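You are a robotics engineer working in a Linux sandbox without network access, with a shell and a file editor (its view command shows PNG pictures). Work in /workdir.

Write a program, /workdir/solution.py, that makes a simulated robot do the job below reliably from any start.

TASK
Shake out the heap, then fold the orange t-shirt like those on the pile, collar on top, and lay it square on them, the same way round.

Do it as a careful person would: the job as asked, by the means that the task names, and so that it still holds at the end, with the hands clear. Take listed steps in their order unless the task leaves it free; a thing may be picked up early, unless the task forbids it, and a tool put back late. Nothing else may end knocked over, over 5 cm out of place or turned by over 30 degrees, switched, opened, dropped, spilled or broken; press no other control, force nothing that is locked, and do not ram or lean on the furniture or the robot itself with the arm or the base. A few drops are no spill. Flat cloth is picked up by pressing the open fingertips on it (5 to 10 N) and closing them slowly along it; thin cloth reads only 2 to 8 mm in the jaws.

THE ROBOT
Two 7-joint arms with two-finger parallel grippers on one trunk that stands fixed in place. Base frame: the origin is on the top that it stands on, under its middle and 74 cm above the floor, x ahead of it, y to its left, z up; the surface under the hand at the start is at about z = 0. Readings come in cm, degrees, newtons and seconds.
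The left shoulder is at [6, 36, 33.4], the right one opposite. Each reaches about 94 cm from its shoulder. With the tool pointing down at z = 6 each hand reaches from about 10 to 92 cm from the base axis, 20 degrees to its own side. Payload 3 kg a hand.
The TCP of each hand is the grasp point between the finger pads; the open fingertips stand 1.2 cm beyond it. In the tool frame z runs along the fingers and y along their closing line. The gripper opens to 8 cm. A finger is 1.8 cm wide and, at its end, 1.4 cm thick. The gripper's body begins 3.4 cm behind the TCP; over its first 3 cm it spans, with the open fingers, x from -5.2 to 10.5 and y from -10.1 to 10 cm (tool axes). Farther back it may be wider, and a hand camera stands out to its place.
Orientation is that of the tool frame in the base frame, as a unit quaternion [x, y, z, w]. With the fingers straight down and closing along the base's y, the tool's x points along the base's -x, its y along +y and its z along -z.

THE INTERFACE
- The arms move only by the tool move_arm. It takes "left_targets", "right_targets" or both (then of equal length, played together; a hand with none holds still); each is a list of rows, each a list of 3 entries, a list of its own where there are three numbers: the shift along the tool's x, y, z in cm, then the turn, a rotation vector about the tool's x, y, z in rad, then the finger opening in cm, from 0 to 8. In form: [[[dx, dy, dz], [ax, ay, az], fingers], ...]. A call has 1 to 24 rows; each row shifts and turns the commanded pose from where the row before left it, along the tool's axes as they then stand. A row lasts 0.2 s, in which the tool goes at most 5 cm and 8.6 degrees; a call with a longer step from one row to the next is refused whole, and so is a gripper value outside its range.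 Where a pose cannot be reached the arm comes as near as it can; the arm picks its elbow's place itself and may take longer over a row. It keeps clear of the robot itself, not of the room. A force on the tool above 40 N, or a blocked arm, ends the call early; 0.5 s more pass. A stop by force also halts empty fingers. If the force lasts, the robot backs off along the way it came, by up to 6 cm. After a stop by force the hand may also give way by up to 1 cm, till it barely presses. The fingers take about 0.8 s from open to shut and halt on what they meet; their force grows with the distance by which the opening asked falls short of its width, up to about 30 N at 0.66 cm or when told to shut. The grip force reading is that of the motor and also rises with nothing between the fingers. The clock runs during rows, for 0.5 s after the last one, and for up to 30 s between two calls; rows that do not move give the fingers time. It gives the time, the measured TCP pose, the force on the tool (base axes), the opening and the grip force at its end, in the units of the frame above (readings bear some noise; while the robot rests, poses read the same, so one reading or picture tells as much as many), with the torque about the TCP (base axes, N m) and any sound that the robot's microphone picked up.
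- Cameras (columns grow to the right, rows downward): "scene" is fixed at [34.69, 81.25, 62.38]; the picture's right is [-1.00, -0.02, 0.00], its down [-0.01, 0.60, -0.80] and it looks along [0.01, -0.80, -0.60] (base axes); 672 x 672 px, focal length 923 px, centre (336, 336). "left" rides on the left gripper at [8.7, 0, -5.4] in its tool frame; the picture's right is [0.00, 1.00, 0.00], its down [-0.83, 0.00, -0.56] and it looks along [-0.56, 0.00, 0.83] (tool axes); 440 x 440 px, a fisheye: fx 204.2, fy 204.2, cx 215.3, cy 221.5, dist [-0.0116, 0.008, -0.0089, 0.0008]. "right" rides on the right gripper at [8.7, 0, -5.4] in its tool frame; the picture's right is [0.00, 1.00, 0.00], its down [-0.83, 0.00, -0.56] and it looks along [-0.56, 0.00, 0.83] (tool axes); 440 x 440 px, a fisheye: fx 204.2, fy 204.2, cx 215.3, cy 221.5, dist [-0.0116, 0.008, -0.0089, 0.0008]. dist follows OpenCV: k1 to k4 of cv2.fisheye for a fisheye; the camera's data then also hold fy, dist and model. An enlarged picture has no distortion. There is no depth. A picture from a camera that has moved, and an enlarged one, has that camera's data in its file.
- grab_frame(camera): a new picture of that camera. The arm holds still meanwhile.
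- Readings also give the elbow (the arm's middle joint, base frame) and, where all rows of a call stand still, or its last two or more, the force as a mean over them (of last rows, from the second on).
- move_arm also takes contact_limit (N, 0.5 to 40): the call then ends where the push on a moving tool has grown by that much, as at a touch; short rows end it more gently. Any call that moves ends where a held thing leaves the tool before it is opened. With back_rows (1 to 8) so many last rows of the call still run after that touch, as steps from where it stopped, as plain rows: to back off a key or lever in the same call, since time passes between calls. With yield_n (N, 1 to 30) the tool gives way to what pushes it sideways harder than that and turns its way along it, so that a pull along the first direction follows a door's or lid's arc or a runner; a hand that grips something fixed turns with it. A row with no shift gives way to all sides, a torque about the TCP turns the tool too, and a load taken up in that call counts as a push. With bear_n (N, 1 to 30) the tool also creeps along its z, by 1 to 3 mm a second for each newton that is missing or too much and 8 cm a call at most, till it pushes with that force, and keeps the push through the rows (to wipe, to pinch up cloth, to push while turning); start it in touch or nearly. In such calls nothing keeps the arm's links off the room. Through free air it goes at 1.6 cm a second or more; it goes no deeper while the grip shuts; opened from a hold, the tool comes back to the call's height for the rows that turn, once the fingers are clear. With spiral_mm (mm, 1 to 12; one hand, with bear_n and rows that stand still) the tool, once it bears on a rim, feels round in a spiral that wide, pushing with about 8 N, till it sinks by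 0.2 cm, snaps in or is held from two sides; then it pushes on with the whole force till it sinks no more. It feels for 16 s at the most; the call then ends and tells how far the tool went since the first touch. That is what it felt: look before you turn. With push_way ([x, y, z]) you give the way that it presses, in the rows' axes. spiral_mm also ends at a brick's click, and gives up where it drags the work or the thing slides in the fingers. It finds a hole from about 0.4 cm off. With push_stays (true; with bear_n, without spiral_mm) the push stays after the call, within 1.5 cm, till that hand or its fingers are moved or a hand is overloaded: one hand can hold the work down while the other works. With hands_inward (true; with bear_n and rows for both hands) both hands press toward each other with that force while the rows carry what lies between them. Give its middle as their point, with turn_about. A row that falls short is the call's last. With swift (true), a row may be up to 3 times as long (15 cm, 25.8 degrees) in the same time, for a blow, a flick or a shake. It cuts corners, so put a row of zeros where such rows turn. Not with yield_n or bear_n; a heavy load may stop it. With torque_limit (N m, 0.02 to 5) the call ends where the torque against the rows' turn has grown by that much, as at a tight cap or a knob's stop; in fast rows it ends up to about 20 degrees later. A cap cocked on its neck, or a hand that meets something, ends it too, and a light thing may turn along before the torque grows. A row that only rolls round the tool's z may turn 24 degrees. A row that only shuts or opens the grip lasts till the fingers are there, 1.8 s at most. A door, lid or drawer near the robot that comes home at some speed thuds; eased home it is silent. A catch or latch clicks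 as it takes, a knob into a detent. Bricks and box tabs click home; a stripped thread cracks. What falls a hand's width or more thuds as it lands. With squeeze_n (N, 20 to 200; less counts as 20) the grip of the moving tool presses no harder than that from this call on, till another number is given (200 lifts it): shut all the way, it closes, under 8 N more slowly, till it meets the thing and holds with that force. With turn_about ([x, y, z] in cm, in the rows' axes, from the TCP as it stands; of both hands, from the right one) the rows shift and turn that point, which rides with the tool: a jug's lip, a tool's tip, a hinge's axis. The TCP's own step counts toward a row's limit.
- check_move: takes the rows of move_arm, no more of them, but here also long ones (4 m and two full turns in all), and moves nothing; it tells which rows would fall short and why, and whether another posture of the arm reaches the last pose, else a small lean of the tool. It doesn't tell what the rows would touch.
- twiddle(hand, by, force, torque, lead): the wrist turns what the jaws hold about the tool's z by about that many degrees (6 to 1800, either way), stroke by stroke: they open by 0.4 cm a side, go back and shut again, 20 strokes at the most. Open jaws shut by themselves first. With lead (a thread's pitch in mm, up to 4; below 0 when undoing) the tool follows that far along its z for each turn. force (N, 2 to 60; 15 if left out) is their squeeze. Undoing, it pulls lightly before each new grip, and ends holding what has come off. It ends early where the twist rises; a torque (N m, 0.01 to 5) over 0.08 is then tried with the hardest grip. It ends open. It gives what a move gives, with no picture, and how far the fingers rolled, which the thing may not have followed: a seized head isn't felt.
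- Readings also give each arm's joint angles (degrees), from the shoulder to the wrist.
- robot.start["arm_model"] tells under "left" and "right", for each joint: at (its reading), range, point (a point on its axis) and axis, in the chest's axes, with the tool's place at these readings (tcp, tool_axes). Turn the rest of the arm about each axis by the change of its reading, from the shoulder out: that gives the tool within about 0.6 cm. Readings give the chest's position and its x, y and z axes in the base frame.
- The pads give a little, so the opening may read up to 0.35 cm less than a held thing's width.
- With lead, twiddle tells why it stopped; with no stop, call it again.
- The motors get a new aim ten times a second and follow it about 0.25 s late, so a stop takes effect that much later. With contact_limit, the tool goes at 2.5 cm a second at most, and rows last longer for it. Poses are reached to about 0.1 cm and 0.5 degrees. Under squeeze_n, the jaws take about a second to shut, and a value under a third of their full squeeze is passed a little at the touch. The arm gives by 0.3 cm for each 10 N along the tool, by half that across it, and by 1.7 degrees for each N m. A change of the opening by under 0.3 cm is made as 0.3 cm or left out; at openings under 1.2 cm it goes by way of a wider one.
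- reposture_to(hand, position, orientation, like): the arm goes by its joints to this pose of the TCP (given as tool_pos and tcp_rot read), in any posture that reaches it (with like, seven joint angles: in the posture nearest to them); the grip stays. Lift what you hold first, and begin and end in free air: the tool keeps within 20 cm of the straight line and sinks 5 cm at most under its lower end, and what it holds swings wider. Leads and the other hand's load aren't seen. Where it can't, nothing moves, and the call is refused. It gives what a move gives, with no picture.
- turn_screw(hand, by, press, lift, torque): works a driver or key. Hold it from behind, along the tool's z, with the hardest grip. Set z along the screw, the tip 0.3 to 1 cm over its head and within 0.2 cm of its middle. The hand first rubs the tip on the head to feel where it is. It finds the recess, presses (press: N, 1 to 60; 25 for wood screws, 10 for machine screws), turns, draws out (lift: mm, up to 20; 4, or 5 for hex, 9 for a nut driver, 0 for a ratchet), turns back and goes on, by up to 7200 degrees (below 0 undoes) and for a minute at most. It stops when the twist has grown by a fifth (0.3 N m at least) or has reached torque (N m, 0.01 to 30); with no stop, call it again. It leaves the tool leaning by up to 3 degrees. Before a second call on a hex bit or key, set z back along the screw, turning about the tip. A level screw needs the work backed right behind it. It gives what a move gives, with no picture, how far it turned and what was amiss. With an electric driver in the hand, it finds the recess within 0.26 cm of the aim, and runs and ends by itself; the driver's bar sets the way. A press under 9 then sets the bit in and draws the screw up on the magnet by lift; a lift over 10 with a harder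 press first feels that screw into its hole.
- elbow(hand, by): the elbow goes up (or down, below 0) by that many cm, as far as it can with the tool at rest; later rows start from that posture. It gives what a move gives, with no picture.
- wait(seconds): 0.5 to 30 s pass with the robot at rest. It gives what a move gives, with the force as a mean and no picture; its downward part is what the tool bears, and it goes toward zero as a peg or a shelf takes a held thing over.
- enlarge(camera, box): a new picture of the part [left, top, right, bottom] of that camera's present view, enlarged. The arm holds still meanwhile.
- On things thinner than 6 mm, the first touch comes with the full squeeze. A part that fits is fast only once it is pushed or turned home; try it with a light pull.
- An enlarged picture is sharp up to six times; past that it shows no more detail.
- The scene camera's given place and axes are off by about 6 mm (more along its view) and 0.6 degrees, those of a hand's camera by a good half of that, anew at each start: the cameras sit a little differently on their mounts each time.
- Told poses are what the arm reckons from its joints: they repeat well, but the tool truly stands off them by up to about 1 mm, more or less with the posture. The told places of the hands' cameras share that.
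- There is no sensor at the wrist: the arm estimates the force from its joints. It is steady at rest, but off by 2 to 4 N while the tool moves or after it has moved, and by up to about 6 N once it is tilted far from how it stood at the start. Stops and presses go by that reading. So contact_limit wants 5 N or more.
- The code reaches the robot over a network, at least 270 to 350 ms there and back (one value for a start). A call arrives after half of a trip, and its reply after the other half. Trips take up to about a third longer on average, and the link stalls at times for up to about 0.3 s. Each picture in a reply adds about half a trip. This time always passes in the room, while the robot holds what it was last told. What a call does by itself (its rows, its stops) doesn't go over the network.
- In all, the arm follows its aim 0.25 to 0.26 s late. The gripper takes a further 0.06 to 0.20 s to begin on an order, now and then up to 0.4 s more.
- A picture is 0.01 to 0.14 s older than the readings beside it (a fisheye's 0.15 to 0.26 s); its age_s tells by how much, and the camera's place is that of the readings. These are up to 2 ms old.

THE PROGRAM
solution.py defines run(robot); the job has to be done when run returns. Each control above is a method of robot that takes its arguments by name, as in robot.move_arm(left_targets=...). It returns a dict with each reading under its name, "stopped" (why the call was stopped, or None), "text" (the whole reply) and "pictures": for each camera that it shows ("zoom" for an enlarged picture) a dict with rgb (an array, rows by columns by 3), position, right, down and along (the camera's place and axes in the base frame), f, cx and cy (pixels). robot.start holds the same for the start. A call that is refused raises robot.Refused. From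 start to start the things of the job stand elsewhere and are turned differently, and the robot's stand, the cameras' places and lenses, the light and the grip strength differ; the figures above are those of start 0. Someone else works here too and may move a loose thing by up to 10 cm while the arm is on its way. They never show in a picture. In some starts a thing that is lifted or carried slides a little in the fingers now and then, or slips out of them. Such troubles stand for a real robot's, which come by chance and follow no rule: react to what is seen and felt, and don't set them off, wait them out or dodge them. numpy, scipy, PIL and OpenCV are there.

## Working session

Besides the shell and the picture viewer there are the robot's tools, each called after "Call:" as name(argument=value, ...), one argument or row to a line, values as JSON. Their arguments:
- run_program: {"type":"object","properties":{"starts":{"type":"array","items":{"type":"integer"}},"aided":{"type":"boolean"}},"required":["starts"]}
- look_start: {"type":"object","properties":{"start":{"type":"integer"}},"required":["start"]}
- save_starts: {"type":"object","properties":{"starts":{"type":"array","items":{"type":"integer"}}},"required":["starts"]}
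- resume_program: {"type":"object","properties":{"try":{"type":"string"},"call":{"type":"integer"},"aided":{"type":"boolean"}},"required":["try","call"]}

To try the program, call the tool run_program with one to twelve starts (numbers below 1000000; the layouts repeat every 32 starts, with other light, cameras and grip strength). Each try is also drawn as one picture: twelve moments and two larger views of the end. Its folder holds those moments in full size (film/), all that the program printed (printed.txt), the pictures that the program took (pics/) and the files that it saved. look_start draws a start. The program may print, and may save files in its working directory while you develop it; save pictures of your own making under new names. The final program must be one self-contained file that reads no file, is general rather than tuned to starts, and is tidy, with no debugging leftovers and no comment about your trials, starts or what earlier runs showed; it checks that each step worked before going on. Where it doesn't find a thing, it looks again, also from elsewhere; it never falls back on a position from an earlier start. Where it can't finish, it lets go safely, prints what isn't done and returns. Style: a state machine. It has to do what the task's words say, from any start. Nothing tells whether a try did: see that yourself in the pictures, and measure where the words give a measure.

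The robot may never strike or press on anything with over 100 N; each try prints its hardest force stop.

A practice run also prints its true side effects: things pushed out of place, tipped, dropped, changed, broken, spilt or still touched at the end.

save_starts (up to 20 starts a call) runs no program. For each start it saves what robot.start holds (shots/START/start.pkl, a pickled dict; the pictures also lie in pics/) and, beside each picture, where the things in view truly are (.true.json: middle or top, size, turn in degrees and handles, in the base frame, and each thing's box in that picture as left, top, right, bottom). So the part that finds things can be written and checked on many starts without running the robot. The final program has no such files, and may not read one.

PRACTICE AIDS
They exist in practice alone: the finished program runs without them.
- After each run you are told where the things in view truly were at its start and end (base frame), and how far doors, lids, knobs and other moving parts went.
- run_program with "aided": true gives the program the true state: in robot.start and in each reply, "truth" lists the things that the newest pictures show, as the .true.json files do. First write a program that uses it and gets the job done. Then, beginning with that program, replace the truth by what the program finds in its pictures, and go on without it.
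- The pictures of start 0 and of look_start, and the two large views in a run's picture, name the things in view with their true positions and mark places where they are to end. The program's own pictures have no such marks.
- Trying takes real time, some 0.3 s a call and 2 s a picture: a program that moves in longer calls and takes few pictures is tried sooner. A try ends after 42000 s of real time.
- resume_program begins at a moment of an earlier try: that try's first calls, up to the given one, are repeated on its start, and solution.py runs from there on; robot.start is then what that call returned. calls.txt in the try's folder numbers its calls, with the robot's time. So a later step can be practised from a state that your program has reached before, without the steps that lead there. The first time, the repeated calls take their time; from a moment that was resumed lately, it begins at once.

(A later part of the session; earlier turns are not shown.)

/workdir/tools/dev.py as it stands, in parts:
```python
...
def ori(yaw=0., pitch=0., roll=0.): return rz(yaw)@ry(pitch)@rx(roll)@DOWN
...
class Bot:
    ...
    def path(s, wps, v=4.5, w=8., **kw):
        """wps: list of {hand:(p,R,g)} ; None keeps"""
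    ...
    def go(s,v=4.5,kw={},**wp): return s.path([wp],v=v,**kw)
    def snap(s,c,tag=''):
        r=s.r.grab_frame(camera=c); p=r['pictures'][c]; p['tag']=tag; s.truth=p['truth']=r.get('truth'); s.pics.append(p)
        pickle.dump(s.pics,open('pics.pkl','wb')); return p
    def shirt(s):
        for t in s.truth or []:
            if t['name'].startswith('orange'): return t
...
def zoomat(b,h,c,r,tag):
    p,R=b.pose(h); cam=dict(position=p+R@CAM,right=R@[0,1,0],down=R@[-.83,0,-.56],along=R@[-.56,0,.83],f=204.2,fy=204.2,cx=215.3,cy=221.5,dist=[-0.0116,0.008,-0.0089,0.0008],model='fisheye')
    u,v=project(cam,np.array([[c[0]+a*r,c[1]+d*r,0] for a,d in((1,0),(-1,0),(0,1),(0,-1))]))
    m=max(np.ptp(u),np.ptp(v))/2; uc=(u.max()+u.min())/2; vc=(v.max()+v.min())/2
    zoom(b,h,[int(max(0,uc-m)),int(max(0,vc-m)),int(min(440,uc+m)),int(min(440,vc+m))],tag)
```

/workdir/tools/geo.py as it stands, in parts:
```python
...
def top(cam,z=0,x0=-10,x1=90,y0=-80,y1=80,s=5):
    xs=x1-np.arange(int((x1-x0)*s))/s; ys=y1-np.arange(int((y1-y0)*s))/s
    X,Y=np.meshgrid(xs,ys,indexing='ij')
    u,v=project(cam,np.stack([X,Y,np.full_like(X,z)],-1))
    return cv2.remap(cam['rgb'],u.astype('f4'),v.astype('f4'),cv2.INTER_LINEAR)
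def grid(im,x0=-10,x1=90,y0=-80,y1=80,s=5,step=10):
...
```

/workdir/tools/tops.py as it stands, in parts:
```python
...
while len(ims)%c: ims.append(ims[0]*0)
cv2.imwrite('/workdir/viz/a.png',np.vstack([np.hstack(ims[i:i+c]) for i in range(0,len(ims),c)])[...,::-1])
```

```bash
cd /workdir; ls runs/008_start1 runs/008_start1/pics; cat runs/008_start1/calls.txt; python3 - <<'EOF'
import pickle,glob,numpy as np
for s in range(32):
    d=pickle.load(open(f'shots/{s}/start.pkl','rb'))
    print(s,d['left_tool_pos'],d['right_tool_pos'],np.round(d['left_tcp_rot'],2),np.round(d['right_tcp_rot'],2),d['left_elbow'],d['right_elbow'])
print(d.keys()); print(d['arm_model']['right'])
P=pickle.load(open('runs/008_start1/pics.pkl','rb'))
for p in P: print(p['tag'],p['truth'])
EOF
```

```text
runs/008_start1:
calls.txt
film
film.png
log.txt
pics
pics.pkl
printed.txt
solution.py

runs/008_start1/pics:
000_left.json
000_left.png
000_right.json
000_right.png
000_scene.json
000_scene.png
002_left.json
002_left.png
003_right.json
003_right.png
004_zoom.json
004_zoom.png
1 2.1 s move_arm
2 2.5 s grab_frame
3 3.0 s grab_frame
4 3.5 s enlarge
0 [32.27, 42.58, 30.36] [52.18, 8.54, 29.98] [0. 1. 0. 0.] [0. 1. 0. 0.] [-15.29, 42.88, 57.11] [25.1, -30.01, 59.18]
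1 [39.82, 48.62, 37.21] [48.46, 1.29, 36.59] [0. 1. 0. 0.] [0. 1. 0. 0.] [-4.99, 32.41, 64.01] [12.91, -30.01, 64.79]
2 [34.15, 48.12, 36.75] [53.95, 2.33, 34.92] [-0.  1.  0.  0.] [-0.  1.  0.  0.] [-10.1, 29.59, 61.1] [17.18, -27.6, 62.89]
3 [42.59, 48.36, 36.29] [55.5, 7.42, 33.96] [0. 1. 0. 0.] [0. 1. 0. 0.] [-2.08, 32.81, 64.89] [20.2, -24.6, 60.52]
4 [42.02, 55.76, 37.23] [61.28, 7.18, 31.47] [0. 1. 0. 0.] [0. 1. 0. 0.] [0.52, 33.01, 65.49] [24.1, -22.7, 57.19]
5 [36.04, 45.45, 29.5] [52.93, 8.91, 33.38] [0. 1. 0. 0.] [0. 1. 0. 0.] [-7.27, 29.92, 62.62] [19.02, -24.31, 61.0]
6 [36.33, 44.52, 26.35] [57.93, 3.44, 37.07] [0. 1. 0. 0.] [0. 1. 0. 0.] [-8.4, 40.11, 62.39] [20.12, -26.02, 61.11]
7 [43.99, 50.67, 33.53] [58.8, 4.56, 29.5] [0. 1. 0. 0.] [0. 1. 0. 0.] [0.7, 33.89, 65.6] [22.0, -24.61, 59.5]
8 [32.83, 47.22, 30.35] [48.09, 6.36, 36.37] [ 0.  1.  0. -0.] [0. 1. 0. 0.] [-14.2, 42.0, 58.29] [16.8, -29.4, 63.52]
9 [34.31, 51.11, 33.76] [48.42, 3.0, 26.32] [0. 1. 0. 0.] [0. 1. 0. 0.] [-7.4, 28.81, 62.3] [15.9, -27.5, 63.31]
10 [31.76, 46.99, 37.26] [47.95, 7.36, 31.04] [0. 1. 0. 0.] [0. 1. 0. 0.] [-13.3, 30.31, 59.11] [15.89, -26.29, 62.99]
11 [31.21, 43.18, 34.27] [40.67, 5.15, 27.28] [0. 1. 0. 0.] [0. 1. 0. 0.] [-16.4, 36.71, 57.22] [12.19, -28.79, 64.72]
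12 [43.85, 50.84, 33.44] [53.39, 9.9, 27.31] [0. 1. 0. 0.] [0. 1. 0. 0.] [0.71, 33.8, 65.6] [20.6, -22.9, 59.49]
13 [42.77, 53.6, 37.24] [48.41, 3.2, 36.48] [0. 1. 0. 0.] [0. 1. 0. 0.] [0.2, 32.91, 65.39] [13.7, -29.11, 64.39]
14 [43.63, 48.79, 37.24] [63.95, 3.24, 31.5] [0. 1. 0. 0.] [0. 1. 0. 0.] [-1.39, 34.02, 65.1] [24.8, -24.1, 57.31]
15 [34.49, 46.49, 34.98] [60.5, 2.21, 26.72] [0. 1. 0. 0.] [0. 1. 0. 0.] [-10.71, 31.32, 61.1] [22.92, -24.8, 59.0]
16 [46.04, 48.92, 31.55] [55.26, 2.81, 26.51] [0. 1. 0. 0.] [0. 1. 0. 0.] [2.6, 34.91, 65.91] [19.91, -25.91, 61.22]
17 [44.9, 50.78, 37.24] [55.67, 5.87, 35.78] [0. 1. 0. 0.] [0. 1. 0. 0.] [0.5, 34.21, 65.58] [19.41, -25.3, 61.2]
18 [35.46, 49.65, 36.36] [48.48, 0.01, 33.15] [0. 1. 0. 0.] [-0.  1.  0.  0.] [-8.31, 30.51, 62.3] [13.01, -30.09, 64.81]
19 [37.94, 49.89, 28.11] [55.65, 6.05, 34.13] [0. 1. 0. 0.] [0. 1. 0. 0.] [-2.79, 31.1, 64.51] [19.72, -25.08, 61.0]
20 [34.54, 48.26, 37.2] [56.64, 1.93, 27.88] [0. 1. 0. 0.] [ 0.  1.  0. -0.] [-9.81, 29.98, 61.41] [20.21, -26.1, 61.09]
21 [34.86, 45.27, 34.26] [48.39, 2.91, 30.38] [0. 1. 0. 0.] [ 0.  1. -0.  0.] [-10.8, 31.69, 61.11] [14.79, -28.39, 63.92]
22 [46.18, 48.85, 37.26] [54.93, 10.87, 30.36] [ 0.  1. -0.  0.] [0. 1. 0. 0.] [1.19, 34.19, 65.7] [21.28, -22.39, 58.8]
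23 [44.85, 52.27, 37.24] [55.57, 6.81, 34.52] [0. 1. 0. 0.] [0. 1. 0. 0.] [1.2, 34.01, 65.58] [20.0, -24.91, 60.8]
24 [45.64, 49.31, 34.2] [55.67, 6.52, 29.45] [ 0.  1. -0.  0.] [0. 1. 0. 0.] [1.5, 34.51, 65.71] [20.34, -24.21, 60.18]
25 [35.28, 48.88, 35.3] [48.19, 5.52, 26.53] [0. 1. 0. 0.] [0. 1. 0. 0.] [-8.49, 30.1, 62.1] [16.5, -26.33, 62.8]
26 [40.43, 47.44, 37.24] [48.22, 5.62, 26.68] [0. 1. 0. 0.] [ 0.  1.  0. -0.] [-4.79, 32.6, 64.09] [16.49, -26.2, 62.69]
27 [33.23, 49.42, 37.22] [55.24, 9.17, 29.02] [0. 1. 0. 0.] [0. 1. 0. 0.] [-10.61, 30.11, 60.89] [21.11, -23.0, 59.31]
28 [46.35, 49.48, 27.7] [47.58, 9.61, 27.94] [ 0.  1.  0. -0.] [0. 1. 0. 0.] [4.88, 35.19, 66.0] [17.21, -24.59, 61.9]
29 [41.59, 52.73, 34.87] [40.31, 7.73, 27.13] [0. 1. 0. 0.] [0. 1. 0. 0.] [-0.79, 32.8, 65.2] [12.99, -27.4, 64.1]
30 [40.88, 55.11, 27.86] [48.18, 5.68, 29.53] [0. 1. 0. 0.] [0. 1. 0. 0.] [2.38, 33.61, 65.8] [15.81, -26.82, 63.21]
31 [43.42, 44.66, 37.23] [59.71, 6.93, 30.44] [0. 1. 0. 0.] [0. 1. 0. 0.] [-2.9, 34.31, 64.79] [22.91, -23.09, 58.2]
dict_keys(['stopped', 'text', 'time_s', 'left_tool_pos', 'left_tcp_rot', 'left_contact_force', 'left_moment', 'left_finger_gap', 'left_gripper_force', 'left_joint angles', 'left_elbow', 'right_tool_pos', 'right_tcp_rot', 'right_contact_force', 'right_moment', 'right_finger_gap', 'right_gripper_force', 'right_joint angles', 'right_elbow', 'chest position', 'chest axes', 'pictures', 'arm_model'])
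{'at': [36.09, 26.08, 3.15, 86.41, -1.45, 67.47, 39.45], 'range': [[-164.0, 164.0], [-99.0, 99.0], [-164.0, 164.0], [6.0, 174.0], [-164.0, 164.0], [-33.0, 179.0], [-209.0, 119.0]], 'point': [[6.0, -36.0, 0.0], [6.0, -36.0, 0.0], [17.23, -27.82, 28.39], [22.94, -23.09, 24.77], [52.89, 1.31, 17.73], [52.89, 1.31, 17.73], [59.69, 6.92, 7.04]], 'axis': [[0.0, 0.0, 1.0], [-0.589, 0.8081, 0.0], [0.3552, 0.2589, 0.8982], [-0.628, 0.7778, 0.0242], [0.7133, 0.5878, -0.3818], [-0.6357, 0.7719, 0.0008], [0.0006, 0.0016, -1.0]], 'slides': [False, False, False, False, False, False, False], 'tcp': [59.7, 6.94, -2.96], 'tool_axes': [[-1.0, -0.0004, -0.0006], [-0.0004, 1.0, 0.0016], [0.0006, 0.0016, -1.0]]}
l [{'name': 'orange t-shirt', 'centre': [42.3, 29.1, 3.2], 'corners': [[47.3, 17.6, 1.2], [53.2, 27.4, 0.6], [34.5, 38.2, 0.7], [31.9, 28.7, 1.1]], 'top_z': 10.6, 'own_corners': [[33.7, 27.2, 0.2], [41.1, 29.4, 0.1], [47.2, 19.3, 0.1], [36.2, 36.2, 0.1]], 'lies_open': 0.21, 'neck': [51.2, 26.5, 0.2]}, {'name': 'folded teal t-shirt', 'centre': [31.7, -38.0, 3.1], 'size': [18.9, 22.9, 2.1], 'yaw': -92.0, 'tilt': 0, 'foot_top_z': [2.1, 4.2]}, {'name': 'folded white t-shirt', 'centre': [31.5, -37.9, 1.0], 'size': [18.9, 22.9, 2.1], 'yaw': -95.0, 'tilt': 0, 'foot_top_z': [-0.2, 2.2]}]
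r [{'name': 'orange t-shirt', 'centre': [42.3, 29.1, 3.2], 'corners': [[47.3, 17.6, 1.2], [53.2, 27.4, 0.6], [34.5, 38.2, 0.7], [31.9, 28.7, 1.1]], 'top_z': 10.6, 'own_corners': [[33.7, 27.2, 0.2], [41.1, 29.4, 0.1], [47.2, 19.3, 0.1], [36.2, 36.2, 0.1]], 'lies_open': 0.21, 'neck': [51.2, 26.5, 0.2]}, {'name': 'folded teal t-shirt', 'centre': [31.7, -38.0, 3.1], 'size': [18.9, 22.9, 2.1], 'yaw': -92.0, 'tilt': 0, 'foot_top_z': [2.1, 4.2]}, {'name': 'folded white t-shirt', 'centre': [31.5, -37.9, 1.0], 'size': [18.9, 22.9, 2.1], 'yaw': -95.0, 'tilt': 0, 'foot_top_z': [-0.2, 2.2]}]Traceback (most recent call last):
  File "<stdin>", line 7, in <module>
KeyError: 'tag'
```

```bash
cd /workdir; cat runs/008_start1/solution.py; cat > solution.py <<'EOF'
import sys; sys.path.insert(0,'/workdir/tools')
from dev import *
def run(robot):
    b=Bot(robot)
    b.go(left=([35,24,43],ori(0,15)),right=([35,-26,43],ori(0,15)))
    b.snap('left','l'); b.snap('right','r')
    c=b.shirt()['centre']
    pl=[t for t in b.truth if 'teal' in t['name']][0]['centre']
    zoomat(b,'right',pl,19,'zp')
    b.go(left=([max(c[0]-1,38),c[1]-5,38],ori(0,20)))
    zoomat(b,'left',c,19,'zh')
EOF
```

```text
import sys; sys.path.insert(0,'/workdir/tools')
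from dev import *
def run(robot):
    b=Bot(robot)
    b.go(left=([35,24,43],ori(0,15)),right=([35,-26,43],ori(0,15)))
    b.snap('left','l'); b.snap('right','r')
    r=robot.enlarge(camera='right',box=[70,30,310,270]); b.pics.append(r['pictures']['zoom'])
    b.pics[0]['start']={k:v for k,v in robot.start.items() if k!='pictures'}
    pickle.dump(b.pics,open('pics.pkl','wb'))
```

Call:
run_program(
  starts=[0,6,14,15,16,17,18,19,20,21],
  aided=true,
)

```text
start 0: the program ran to its end; ended at 6 s after 6 calls; force stops 0; side effects: none; picture: runs/011_start0/film.png
truly, at the start (base frame, cm): orange t-shirt middle [42.1, 31.9, 3.2], its own corners (two of the hem, then the upper outer ends) [[34.2, 28.2, 0.2], [40.9, 31.9, 0.1], [49.0, 23.3, 0.1], [34.6, 37.5, 0.1]], the middle of its top edge [51.4, 31.3, 0.2], 21% lying open
truly, at the end (base frame, cm): orange t-shirt middle [42.1, 31.9, 3.2], its own corners (two of the hem, then the upper outer ends) [[34.2, 28.2, 0.2], [40.9, 31.9, 0.1], [49.0, 23.3, 0.1], [34.6, 37.5, 0.1]], the middle of its top edge [51.4, 31.3, 0.2], 21% lying open; folded teal t-shirt middle [34.3, -35.7, 3.1], turned -80.0 degrees; folded white t-shirt middle [34.2, -34.7, 1.0], turned -83.0 degrees

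start 6: the program ran to its end; ended at 6 s after 6 calls; force stops 0; side effects: none; picture: runs/011_start6/film.png
truly, at the start (base frame, cm): orange t-shirt middle [55.6, 32.2, 3.2], its own corners (two of the hem, then the upper outer ends) [[46.8, 32.3, 0.2], [54.5, 32.7, 0.1], [58.1, 21.5, 0.1], [51.3, 40.5, 0.1]], the middle of its top edge [63.7, 27.7, 0.2], 21% lying open
truly, at the end (base frame, cm): orange t-shirt middle [55.6, 32.2, 3.2], its own corners (two of the hem, then the upper outer ends) [[46.8, 32.3, 0.2], [54.5, 32.7, 0.1], [58.1, 21.5, 0.1], [51.3, 40.5, 0.1]], the middle of its top edge [63.7, 27.7, 0.2], 21% lying open; folded teal t-shirt middle [35.5, -45.3, 3.1], turned -78.0 degrees

start 14: the program ran to its end; ended at 7 s after 6 calls; force stops 0; side effects: none; picture: runs/011_start14/film.png
truly, at the start (base frame, cm): orange t-shirt middle [52.2, 40.0, 3.2], its own corners (two of the hem, then the upper outer ends) [[43.6, 38.2, 0.2], [51.0, 40.2, 0.1], [57.0, 30.1, 0.1], [46.3, 47.2, 0.1]], the middle of its top edge [61.1, 37.3, 0.2], 21% lying open
truly, at the end (base frame, cm): orange t-shirt middle [52.2, 40.0, 3.2], its own corners (two of the hem, then the upper outer ends) [[43.6, 38.2, 0.2], [51.0, 40.2, 0.1], [57.0, 30.1, 0.1], [46.3, 47.2, 0.1]], the middle of its top edge [61.1, 37.3, 0.2], 21% lying open; folded teal t-shirt middle [41.0, -29.4, 3.1], turned -122.0 degrees; folded white t-shirt middle [40.9, -28.6, 1.0], turned -124.0 degrees

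start 15: the program ran to its end; ended at 8 s after 6 calls; force stops 0; side effects: none; picture: runs/011_start15/film.png
truly, at the start (base frame, cm): orange t-shirt middle [52.2, 29.9, 3.2], its own corners (two of the hem, then the upper outer ends) [[44.0, 27.0, 0.2], [51.0, 30.0, 0.1], [58.2, 20.7, 0.1], [45.4, 36.3, 0.1]], the middle of its top edge [61.4, 28.4, 0.2], 21% lying open
truly, at the end (base frame, cm): orange t-shirt middle [52.2, 29.9, 3.2], its own corners (two of the hem, then the upper outer ends) [[44.0, 27.0, 0.2], [51.0, 30.0, 0.1], [58.2, 20.7, 0.1], [45.4, 36.3, 0.1]], the middle of its top edge [61.4, 28.4, 0.2], 21% lying open; folded teal t-shirt middle [38.7, -40.7, 3.1], turned -62.0 degrees; folded white t-shirt middle [38.3, -40.8, 1.0], turned -64.0 degrees

start 16: the program ran to its end; ended at 9 s after 6 calls; force stops 0; side effects: none; picture: runs/011_start16/film.png
truly, at the start (base frame, cm): orange t-shirt middle [40.4, 46.8, 3.2], its own corners (two of the hem, then the upper outer ends) [[31.6, 46.8, 0.2], [39.2, 47.3, 0.1], [43.0, 36.2, 0.1], [36.0, 55.1, 0.1]], the middle of its top edge [48.5, 42.4, 0.2], 21% lying open; folded teal t-shirt middle [49.1, -26.2, 3.1], turned -105.0 degrees; folded white t-shirt middle [48.9, -25.8, 1.0], turned -108.0 degrees
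truly, at the end (base frame, cm): orange t-shirt middle [40.4, 46.8, 3.2], its own corners (two of the hem, then the upper outer ends) [[31.6, 46.8, 0.2], [39.2, 47.3, 0.1], [43.0, 36.2, 0.1], [36.0, 55.1, 0.1]], the middle of its top edge [48.5, 42.4, 0.2], 21% lying open; folded teal t-shirt middle [49.1, -26.2, 3.1], turned -105.0 degrees; folded white t-shirt middle [48.9, -25.8, 1.0], turned -108.0 degrees

start 17: the program ran to its end; ended at 6 s after 6 calls; force stops 0; side effects: none; picture: runs/011_start17/film.png
truly, at the start (base frame, cm): orange t-shirt middle [37.1, 32.5, 3.2], its own corners (two of the hem, then the upper outer ends) [[29.8, 27.8, 0.2], [35.9, 32.3, 0.1], [45.1, 24.9, 0.1], [29.0, 37.1, 0.1]], the middle of its top edge [46.4, 33.1, 0.2], 21% lying open
truly, at the end (base frame, cm): orange t-shirt middle [37.1, 32.5, 3.2], its own corners (two of the hem, then the upper outer ends) [[29.8, 27.8, 0.2], [35.9, 32.3, 0.1], [45.1, 24.9, 0.1], [29.0, 37.1, 0.1]], the middle of its top edge [46.4, 33.1, 0.2], 21% lying open; folded teal t-shirt middle [36.6, -43.4, 3.1], turned -119.0 degrees

start 18: the program ran to its end; ended at 6 s after 6 calls; force stops 0; side effects: none; picture: runs/011_start18/film.png
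truly, at the start (base frame, cm): orange t-shirt middle [35.4, 44.5, 3.2], its own corners (two of the hem, then the upper outer ends) [[26.7, 45.1, 0.2], [34.4, 45.1, 0.1], [37.4, 33.7, 0.1], [31.6, 53.1, 0.1]], the middle of its top edge [43.3, 39.5, 0.2], 21% lying open
truly, at the end (base frame, cm): orange t-shirt middle [35.4, 44.5, 3.2], its own corners (two of the hem, then the upper outer ends) [[26.7, 45.1, 0.2], [34.4, 45.1, 0.1], [37.4, 33.7, 0.1], [31.6, 53.1, 0.1]], the middle of its top edge [43.3, 39.5, 0.2], 21% lying open; folded teal t-shirt middle [32.9, -31.0, 3.1], turned -81.0 degrees; folded white t-shirt middle [32.9, -30.1, 1.0], turned -84.0 degrees

start 19: the program ran to its end; ended at 7 s after 6 calls; force stops 0; side effects: none; picture: runs/011_start19/film.png
truly, at the start (base frame, cm): orange t-shirt middle [42.6, 32.5, 3.2], its own corners (two of the hem, then the upper outer ends) [[34.2, 30.0, 0.2], [41.4, 32.7, 0.1], [48.1, 23.0, 0.1], [36.1, 39.2, 0.1]], the middle of its top edge [51.7, 30.5, 0.2], 21% lying open
truly, at the end (base frame, cm): orange t-shirt middle [42.6, 32.5, 3.2], its own corners (two of the hem, then the upper outer ends) [[34.2, 30.0, 0.2], [41.4, 32.7, 0.1], [48.1, 23.0, 0.1], [36.1, 39.2, 0.1]], the middle of its top edge [51.7, 30.5, 0.2], 21% lying open; folded teal t-shirt middle [45.7, -39.9, 3.1], turned -81.0 degrees

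start 20: the program ran to its end; ended at 7 s after 6 calls; force stops 0; side effects: none; picture: runs/011_start20/film.png
truly, at the start (base frame, cm): orange t-shirt middle [45.5, 29.4, 3.2], its own corners (two of the hem, then the upper outer ends) [[36.8, 29.0, 0.2], [44.4, 29.9, 0.1], [48.7, 18.9, 0.1], [40.7, 37.5, 0.1]], the middle of its top edge [53.9, 25.4, 0.2], 20% lying open
truly, at the end (base frame, cm): orange t-shirt middle [45.5, 29.4, 3.2], its own corners (two of the hem, then the upper outer ends) [[36.8, 29.0, 0.2], [44.4, 29.9, 0.1], [48.7, 18.9, 0.1], [40.7, 37.5, 0.1]], the middle of its top edge [53.9, 25.4, 0.2], 20% lying open; folded teal t-shirt middle [36.0, -43.6, 3.1], turned -81.0 degrees

start 21: the program ran to its end; ended at 6 s after 6 calls; force stops 0; side effects: none; picture: runs/011_start21/film.png
truly, at the start (base frame, cm): orange t-shirt middle [35.5, 41.3, 3.2], its own corners (two of the hem, then the upper outer ends) [[27.2, 38.6, 0.2], [34.2, 41.4, 0.1], [41.3, 32.0, 0.1], [28.7, 47.8, 0.1]], the middle of its top edge [44.6, 39.6, 0.2], 21% lying open
truly, at the end (base frame, cm): orange t-shirt middle [35.5, 41.3, 3.2], its own corners (two of the hem, then the upper outer ends) [[27.2, 38.6, 0.2], [34.2, 41.4, 0.1], [41.3, 32.0, 0.1], [28.7, 47.8, 0.1]], the middle of its top edge [44.6, 39.6, 0.2], 21% lying open; folded teal t-shirt middle [32.8, -34.4, 3.1], turned -75.0 degrees; folded white t-shirt middle [32.7, -33.5, 1.0], turned -78.0 degrees
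```

Call:
run_program(
  starts=[22,23,24,25,26,27,28,29,30,31],
  aided=true,
)

```text
start 22: the program crashed; ended at 4 s after 3 calls; force stops 0; side effects: none; picture: runs/012_start22/film.png
truly, at the start (base frame, cm): orange t-shirt middle [47.1, 34.4, 3.2], its own corners (two of the hem, then the upper outer ends) [[39.9, 29.4, 0.2], [45.9, 34.1, 0.1], [55.3, 27.1, 0.1], [38.8, 38.7, 0.1]], the middle of its top edge [56.3, 35.3, 0.2], 21% lying open
truly, at the end (base frame, cm): orange t-shirt middle [47.1, 34.4, 3.2], its own corners (two of the hem, then the upper outer ends) [[39.9, 29.4, 0.2], [45.9, 34.1, 0.1], [55.3, 27.1, 0.1], [38.8, 38.7, 0.1]], the middle of its top edge [56.3, 35.3, 0.2], 21% lying open
Traceback (most recent call last):
  File "solution.py", line 8, in run
    pl=[t for t in b.truth if 'teal' in t['name']][0]['centre']
       ~~~~~~~~~~~~~~~~~~~~~~~~~~~~~~~~~~~~~~~~~~~^^^
IndexError: list index out of range

start 23: the program ran to its end; ended at 7 s after 6 calls; force stops 0; side effects: none; picture: runs/012_start23/film.png
truly, at the start (base frame, cm): orange t-shirt middle [53.4, 24.9, 3.2], its own corners (two of the hem, then the upper outer ends) [[44.7, 24.4, 0.2], [52.2, 25.4, 0.1], [56.7, 14.5, 0.1], [48.5, 32.9, 0.1]], the middle of its top edge [61.8, 21.1, 0.2], 20% lying open
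truly, at the end (base frame, cm): orange t-shirt middle [53.4, 24.9, 3.2], its own corners (two of the hem, then the upper outer ends) [[44.7, 24.4, 0.2], [52.2, 25.4, 0.1], [56.7, 14.5, 0.1], [48.5, 32.9, 0.1]], the middle of its top edge [61.8, 21.1, 0.2], 20% lying open; folded teal t-shirt middle [39.6, -39.3, 3.1], turned -100.0 degrees; folded white t-shirt middle [39.4, -39.4, 1.0], turned -103.0 degrees

start 24: the program ran to its end; ended at 7 s after 6 calls; force stops 0; side effects: none; picture: runs/012_start24/film.png
truly, at the start (base frame, cm): orange t-shirt middle [54.5, 30.2, 3.2], its own corners (two of the hem, then the upper outer ends) [[46.1, 27.6, 0.2], [53.2, 30.3, 0.1], [60.2, 20.8, 0.1], [47.8, 36.8, 0.1]], the middle of its top edge [63.6, 28.4, 0.2], 20% lying open
truly, at the end (base frame, cm): orange t-shirt middle [54.5, 30.2, 3.2], its own corners (two of the hem, then the upper outer ends) [[46.1, 27.6, 0.2], [53.2, 30.3, 0.1], [60.2, 20.8, 0.1], [47.8, 36.8, 0.1]], the middle of its top edge [63.6, 28.4, 0.2], 20% lying open; folded teal t-shirt middle [39.1, -37.8, 3.1], turned -122.0 degrees; folded white t-shirt middle [38.9, -37.0, 1.0], turned -125.0 degrees

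start 25: the program ran to its end; ended at 7 s after 6 calls; force stops 0; side effects: none; picture: runs/012_start25/film.png
truly, at the start (base frame, cm): orange t-shirt middle [43.6, 36.1, 3.2], its own corners (two of the hem, then the upper outer ends) [[35.2, 33.6, 0.2], [42.4, 36.3, 0.1], [49.1, 26.6, 0.1], [37.1, 42.8, 0.1]], the middle of its top edge [52.7, 34.1, 0.2], 21% lying open
truly, at the end (base frame, cm): orange t-shirt middle [43.6, 36.1, 3.2], its own corners (two of the hem, then the upper outer ends) [[35.2, 33.6, 0.2], [42.4, 36.3, 0.1], [49.1, 26.6, 0.1], [37.1, 42.8, 0.1]], the middle of its top edge [52.7, 34.1, 0.2], 21% lying open; folded teal t-shirt middle [35.7, -37.0, 3.1], turned -70.0 degrees; folded white t-shirt middle [35.5, -36.5, 1.0], turned -73.0 degrees

start 26: the program ran to its end; ended at 8 s after 6 calls; force stops 0; side effects: none; picture: runs/012_start26/film.png
truly, at the start (base frame, cm): orange t-shirt middle [44.7, 33.3, 3.2], its own corners (two of the hem, then the upper outer ends) [[36.1, 31.5, 0.2], [43.5, 33.6, 0.1], [49.4, 23.4, 0.1], [38.8, 40.5, 0.1]], the middle of its top edge [53.6, 30.5, 0.2], 21% lying open
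truly, at the end (base frame, cm): orange t-shirt middle [44.7, 33.3, 3.2], its own corners (two of the hem, then the upper outer ends) [[36.1, 31.5, 0.2], [43.5, 33.6, 0.1], [49.4, 23.4, 0.1], [38.8, 40.5, 0.1]], the middle of its top edge [53.6, 30.5, 0.2], 21% lying open; folded teal t-shirt middle [34.7, -42.3, 3.1], turned -109.0 degrees; folded white t-shirt middle [34.5, -41.7, 1.0], turned -112.0 degrees

start 27: the program crashed; ended at 5 s after 3 calls; force stops 0; side effects: none; picture: runs/012_start27/film.png
truly, at the start (base frame, cm): orange t-shirt middle [55.8, 32.3, 3.2], its own corners (two of the hem, then the upper outer ends) [[47.5, 29.6, 0.2], [54.6, 32.5, 0.1], [61.7, 23.0, 0.1], [49.1, 38.8, 0.1]], the middle of its top edge [65.0, 30.7, 0.2], 21% lying open
truly, at the end (base frame, cm): orange t-shirt middle [55.8, 32.3, 3.2], its own corners (two of the hem, then the upper outer ends) [[47.5, 29.6, 0.2], [54.6, 32.5, 0.1], [61.7, 23.0, 0.1], [49.1, 38.8, 0.1]], the middle of its top edge [65.0, 30.7, 0.2], 21% lying open
Traceback (most recent call last):
  File "solution.py", line 8, in run
    pl=[t for t in b.truth if 'teal' in t['name']][0]['centre']
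       ~~~~~~~~~~~~~~~~~~~~~~~~~~~~~~~~~~~~~~~~~~~^^^
IndexError: list index out of range

start 28: the program ran to its end; ended at 8 s after 6 calls; force stops 0; side effects: none; picture: runs/012_start28/film.png
truly, at the start (base frame, cm): orange t-shirt middle [46.3, 33.6, 3.2], its own corners (two of the hem, then the upper outer ends) [[38.2, 30.3, 0.2], [45.0, 33.6, 0.1], [52.8, 24.7, 0.1], [39.1, 39.6, 0.1]], the middle of its top edge [55.5, 32.6, 0.2], 20% lying open
truly, at the end (base frame, cm): orange t-shirt middle [46.3, 33.6, 3.2], its own corners (two of the hem, then the upper outer ends) [[38.2, 30.3, 0.2], [45.0, 33.6, 0.1], [52.8, 24.7, 0.1], [39.1, 39.6, 0.1]], the middle of its top edge [55.5, 32.6, 0.2], 20% lying open; folded teal t-shirt middle [47.0, -35.8, 3.1], turned -108.0 degrees; folded white t-shirt middle [46.8, -35.3, 1.0], turned -110.0 degrees

start 29: the program ran to its end; ended at 7 s after 6 calls; force stops 1, the hardest at 40 N; side effects: none; picture: runs/012_start29/film.png
truly, at the start (base frame, cm): orange t-shirt middle [28.1, 33.0, 3.2], its own corners (two of the hem, then the upper outer ends) [[19.4, 32.9, 0.2], [27.0, 33.5, 0.1], [30.9, 22.4, 0.1], [23.7, 41.3, 0.1]], the middle of its top edge [36.3, 28.7, 0.2], 21% lying open
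truly, at the end (base frame, cm): orange t-shirt middle [28.1, 33.0, 3.2], its own corners (two of the hem, then the upper outer ends) [[19.4, 32.9, 0.2], [27.0, 33.5, 0.1], [30.9, 22.4, 0.1], [23.7, 41.3, 0.1]], the middle of its top edge [36.3, 28.7, 0.2], 21% lying open; folded teal t-shirt middle [33.2, -42.5, 3.1], turned -99.0 degrees; folded white t-shirt middle [33.0, -42.7, 1.0], turned -102.0 degrees

start 30: the program ran to its end; ended at 6 s after 6 calls; force stops 0; side effects: none; picture: runs/012_start30/film.png
truly, at the start (base frame, cm): orange t-shirt middle [35.7, 43.6, 3.2], its own corners (two of the hem, then the upper outer ends) [[27.0, 42.3, 0.2], [34.5, 43.9, 0.1], [39.8, 33.4, 0.1], [30.2, 51.2, 0.1]], the middle of its top edge [44.4, 40.3, 0.2], 20% lying open; folded teal t-shirt middle [30.2, -25.6, 3.1], turned -113.0 degrees
truly, at the end (base frame, cm): orange t-shirt middle [35.7, 43.6, 3.2], its own corners (two of the hem, then the upper outer ends) [[27.0, 42.3, 0.2], [34.5, 43.9, 0.1], [39.8, 33.4, 0.1], [30.2, 51.2, 0.1]], the middle of its top edge [44.4, 40.3, 0.2], 20% lying open; folded teal t-shirt middle [30.2, -25.6, 3.1], turned -113.0 degrees; folded white t-shirt middle [30.0, -24.7, 1.0], turned -115.0 degrees

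start 31: the program ran to its end; ended at 7 s after 6 calls; force stops 0; side effects: none; picture: runs/012_start31/film.png
truly, at the start (base frame, cm): orange t-shirt middle [54.7, 30.2, 3.2], its own corners (two of the hem, then the upper outer ends) [[46.0, 30.5, 0.2], [53.6, 30.7, 0.1], [57.0, 19.5, 0.1], [50.6, 38.6, 0.1]], the middle of its top edge [62.7, 25.5, 0.2], 21% lying open
truly, at the end (base frame, cm): orange t-shirt middle [54.7, 30.2, 3.2], its own corners (two of the hem, then the upper outer ends) [[46.0, 30.5, 0.2], [53.6, 30.7, 0.1], [57.0, 19.5, 0.1], [50.6, 38.6, 0.1]], the middle of its top edge [62.7, 25.5, 0.2], 21% lying open; folded teal t-shirt middle [41.6, -35.0, 3.1], turned -71.0 degrees; folded white t-shirt middle [41.4, -34.5, 1.0], turned -74.0 degrees
```

```bash
cd /workdir; cat runs/012_start29/log.txt | cut -c1-900; cat > tools/lay2.py <<'EOF'
import sys;sys.path.insert(0,'tools')
from geo import *
import pickle,glob
ims=[]
for f in sorted(glob.glob('runs/01[12]_*/pics.pkl'),key=lambda s:int(s.split('start')[1].split('/')[0])):
    P=pickle.load(open(f,'rb'))
    k=dict(x0=-5,x1=80,y0=-80,y1=70,s=2.9)
    a=top(P[0],**k);b=top(P[1],**k);im=a.copy();im[:,int(70*2.9):]=b[:,int(70*2.9):]
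    im=grid(im,**k,step=20);cv2.putText(im,f.split('/')[1],(160,235),0,0.6,(255,255,255),2);ims.append(im)
cv2.imwrite('viz/a.png',np.vstack([np.hstack(ims[i:i+4]) for i in range(0,20,4)])[...,::-1])
EOF
python3 tools/lay2.py
```

```text
{'stopped': None, 'time_s': 3.3, 'left_tool_pos': [35.07, 24.05, 43.03], 'left_tcp_rot': [0.0, 0.991, 0.0, -0.13], 'left_contact_force': [0.3, -0.1, -0.6], 'left_moment': [-0.09, 0.12, -0.19], 'left_finger_gap': 8.0, 'left_gripper_force': 0.0, 'left_joint angles': [-11.1, -38.5, 22.7, 134.8, 15.4, 96.7, 5.0], 'left_elbow': [-6.88, 30.19, 62.89], 'right_tool_pos': [35.1, -25.93, 43.0], 'right_tcp_rot': [0.001, 0.991, 0.002, -0.132], 'right_contact_force': [0.4, 1.2, -0.1], 'right_moment': [0.01, 0.11, 0.11], 'right_finger_gap': 8.0, 'right_gripper_force': 0.0, 'right_joint angles': [33.8, -37.2, -13.6, 136.1, -1.9, 94.1, 24.2], 'right_elbow': [-3.49, -44.7, 63.38], "left joints allow a turn about the tool's z of": [300.0, -170.0], "right joints allow a turn about the tool's z of": [180.0, -300.0], 'chest position': [-0.01, 0.0, 33.4], 'chest axes': [[1.0, -0.0001, 0.0], [0.0001, 1.0, 0.0]
{'stopped': 'stopped in row 2 (left hand): the force on the tool passed its limit at 40 N (the readings are from after the stop); the commanded pose is now the measured one', 'time_s': 6.3, 'left_tool_pos': [37.75, 27.61, 38.4], 'left_tcp_rot': [0.0, 0.986, -0.003, -0.167], 'left_contact_force': [-0.2, 0.0, -0.7], 'left_moment': [-0.02, 0.01, -0.03], 'left_finger_gap': 8.0, 'left_gripper_force': 0.1, 'left_joint angles': [-13.4, -31.0, 21.3, 136.7, 12.3, 92.1, 1.6], 'left_elbow': [-2.71, 30.81, 64.39], 'right_tool_pos': [35.11, -25.94, 42.99], 'right_tcp_rot': [0.001, 0.991, 0.002, -0.132], 'right_contact_force': [0.3, 1.0, 0.3], 'right_moment': [0.07,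 0.12, 0.08], 'right_finger_gap': 8.0, 'right_gripper_force': 0.0, 'right_joint angles': [33.8, -37.2, -13.6, 136.1, -1.9, 94.1, 24.2], 'right_elbow': [-3.49, -44.7, 63.38], "left joints allow a turn about the tool's z of": [290.0, -180.0],
```

View /workdir/viz/a.png

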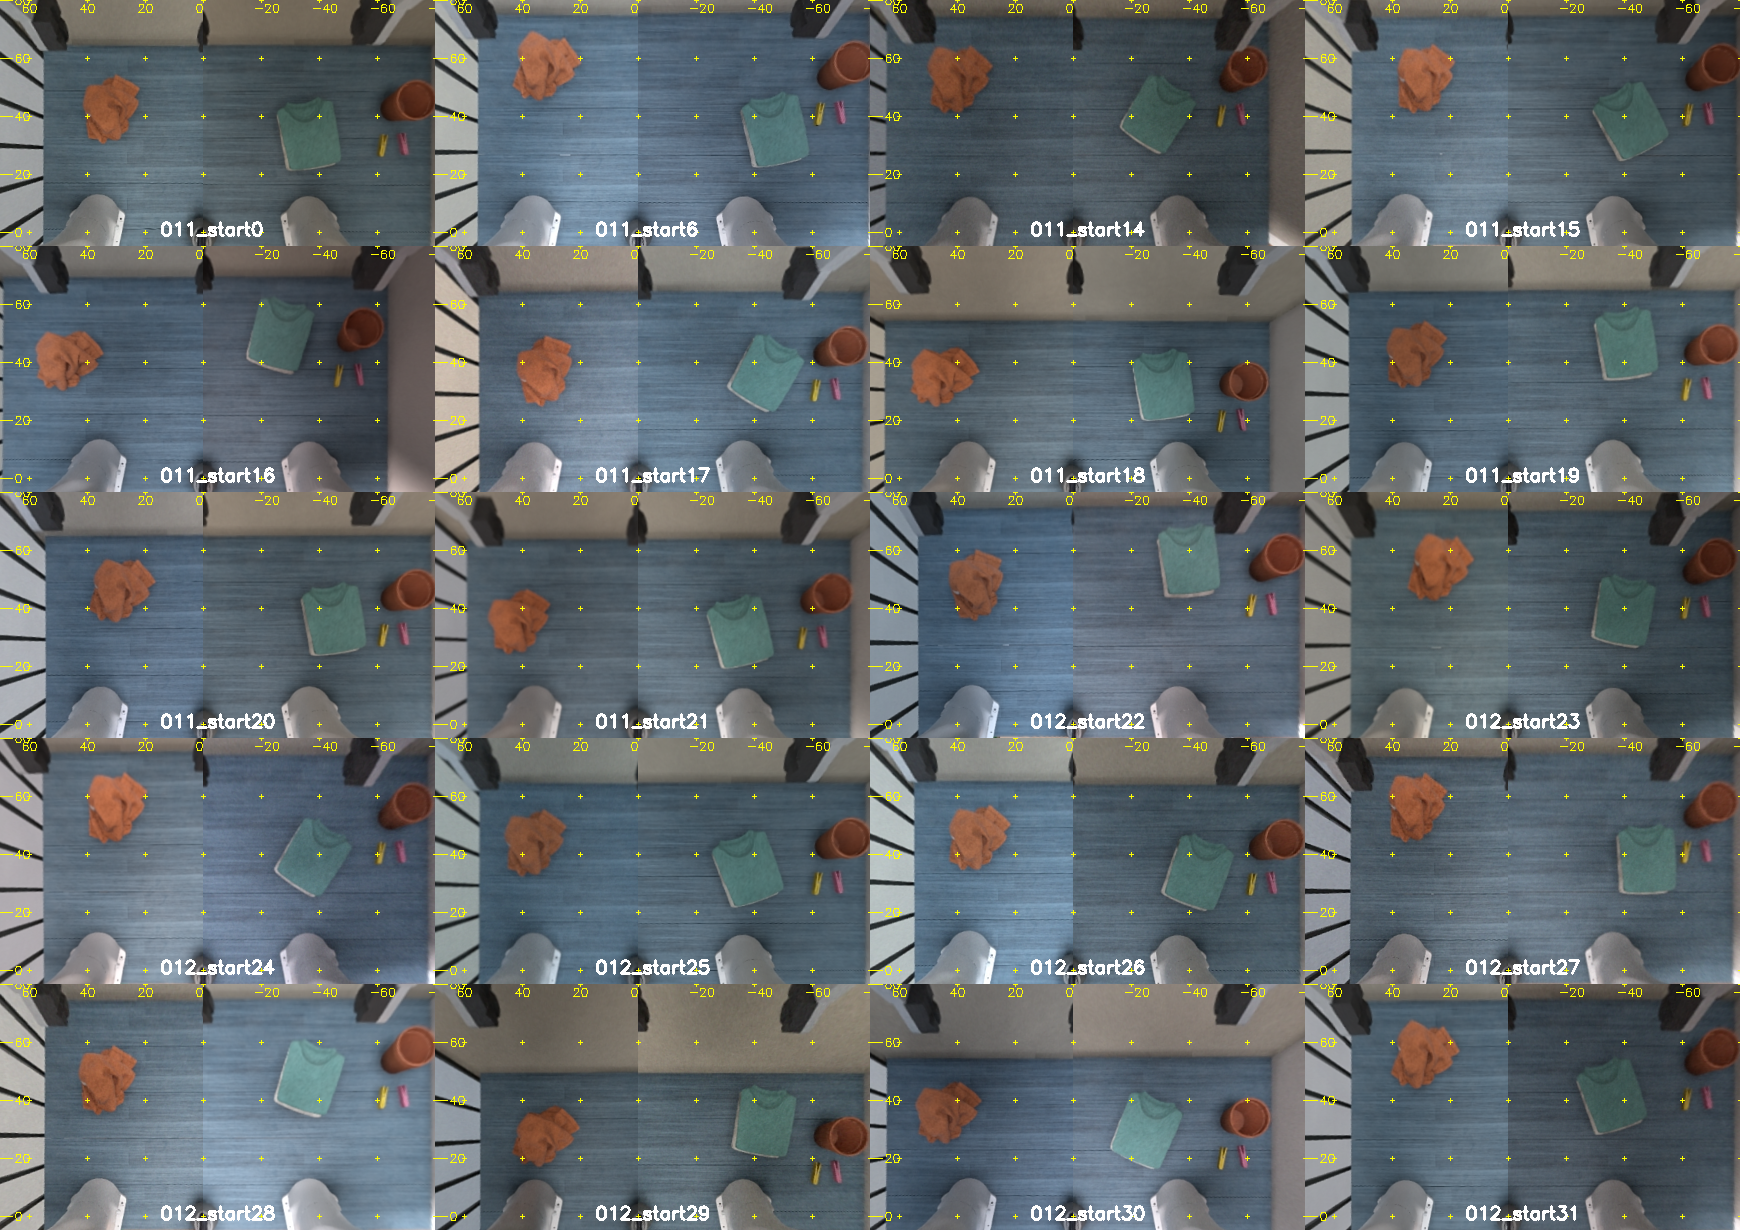

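```bash
cd /workdir
python3 - <<'EOF'
for r in ('009_start0','010_start0'):
  for l in open(f'/workdir/runs/{r}/log.txt'):
    d=eval(l);print(d['time_s'],'L',d['left_tool_pos'],d['left_finger_gap'],d['left_contact_force'][2],'R',d['right_tool_pos'],d['right_finger_gap'],d['right_contact_force'][2],'E',[round(v) for v in d['left_elbow']+d['right_elbow']],d['stopped'] or '')
EOF
```

```text
55.5 L [25.95, 18.72, 2.23] 3.96 1.2 R [26.59, -8.84, 2.16] 4.03 0.5 E [21, 30, 62, 7, -14, 58] 
60.0 L [25.64, 18.71, 1.76] 0.32 1.6 R [26.3, -8.74, 1.68] 0.4 5.9 E [21, 30, 62, 7, -14, 58] 
63.9 L [17.06, 18.62, 41.99] 0.32 -0.7 R [16.86, -8.8, 41.93] 0.4 -0.5 E [-15, 38, 58, -14, -30, 58] 
69.5 L [56.94, 18.6, 11.77] 4.0 -1.1 R [57.01, -9.02, 11.86] 4.0 0.2 E [24, 34, 61, 16, -13, 54] 
72.1 L [35.94, 4.98, 42.04] 7.99 -0.4 R [36.04, -28.02, 29.9] 4.0 0.3 E [4, 32, 66, -7, -21, 59] 
78.8 L [56.49, 19.45, 2.35] 3.49 -0.9 R [29.03, 22.28, 2.09] 3.49 0.3 E [28, 28, 56, 2, -7, 47] 
91.4 L [56.55, 19.36, 1.67] 0.65 5.8 R [29.14, 22.35, 1.57] 0.36 8.5 E [28, 28, 56, 2, -6, 47] 
97.3 L [56.51, 7.76, 11.6] 3.02 -1.0 R [30.26, -18.12, 19.6] 2.95 1.8 E [23, 26, 59, -11, -29, 61] 
99.8 L [38.04, 5.05, 37.96] 7.99 -0.1 R [35.98, -26.05, 24.99] 2.95 -0.1 E [6, 35, 66, -5, -28, 63] 
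103.8 L [31.95, -16.43, 2.27] 3.49 0.6 R [56.46, -10.49, 1.99] 3.46 0.4 E [21, 15, 54, 32, -34, 53] 
107.1 L [32.0, -16.61, 1.61] 0.22 9.0 R [56.51, -10.34, 1.56] 0.22 6.6 E [21, 15, 53, 32, -34, 52] 
113.0 L [31.75, 10.12, 19.73] 3.02 -0.1 R [51.9, -22.01, 19.68] 3.02 0.3 E [3, 36, 66, 14, -34, 65] 
115.0 L [38.07, 5.06, 37.95] 7.99 -0.6 R [36.02, -26.01, 24.91] 3.02 0.0 E [6, 34, 66, -5, -27, 63] 
118.4 L [57.26, 4.35, 2.92] 7.49 0.2 R [36.05, -25.99, 24.91] 3.02 0.2 E [28, 23, 53, -5, -27, 63] 
122.5 L [57.3, 4.35, 2.12] 0.79 6.8 R [36.04, -25.99, 24.92] 3.02 0.1 E [29, 23, 53, -5, -27, 63] 
128.0 L [27.05, 4.19, 11.6] 7.52 -0.1 R [36.05, -26.0, 24.91] 3.02 0.3 E [10, 29, 65, -5, -27, 63] 
130.4 L [37.88, 4.93, 38.03] 7.99 -0.8 R [36.06, -26.03, 25.01] 3.02 -0.4 E [7, 35, 66, -5, -27, 63] 
134.6 L [41.04, 4.05, 3.6] 5.0 0.2 R [36.01, -26.04, 25.01] 3.02 -0.7 E [21, 23, 59, -5, -27, 63] 
137.4 L [41.02, 4.06, 2.62] 0.0 0.1 R [36.01, -26.03, 25.01] 3.02 -0.6 E [22, 22, 58, -5, -27, 63] 
141.5 L [49.82, 4.35, 27.07] 0.0 -0.4 R [36.01, -26.03, 25.01] 3.02 -0.6 E [14, 30, 65, -5, -27, 63] 
147.5 L [25.98, 4.15, 9.97] 2.99 0.2 R [36.01, -26.04, 25.01] 3.02 -0.5 E [11, 28, 65, -5, -27, 63] 
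151.9 L [38.08, 4.92, 38.04] 7.99 0.1 R [35.91, -26.04, 25.02] 3.02 -0.3 E [7, 35, 66, -5, -27, 63] 
```

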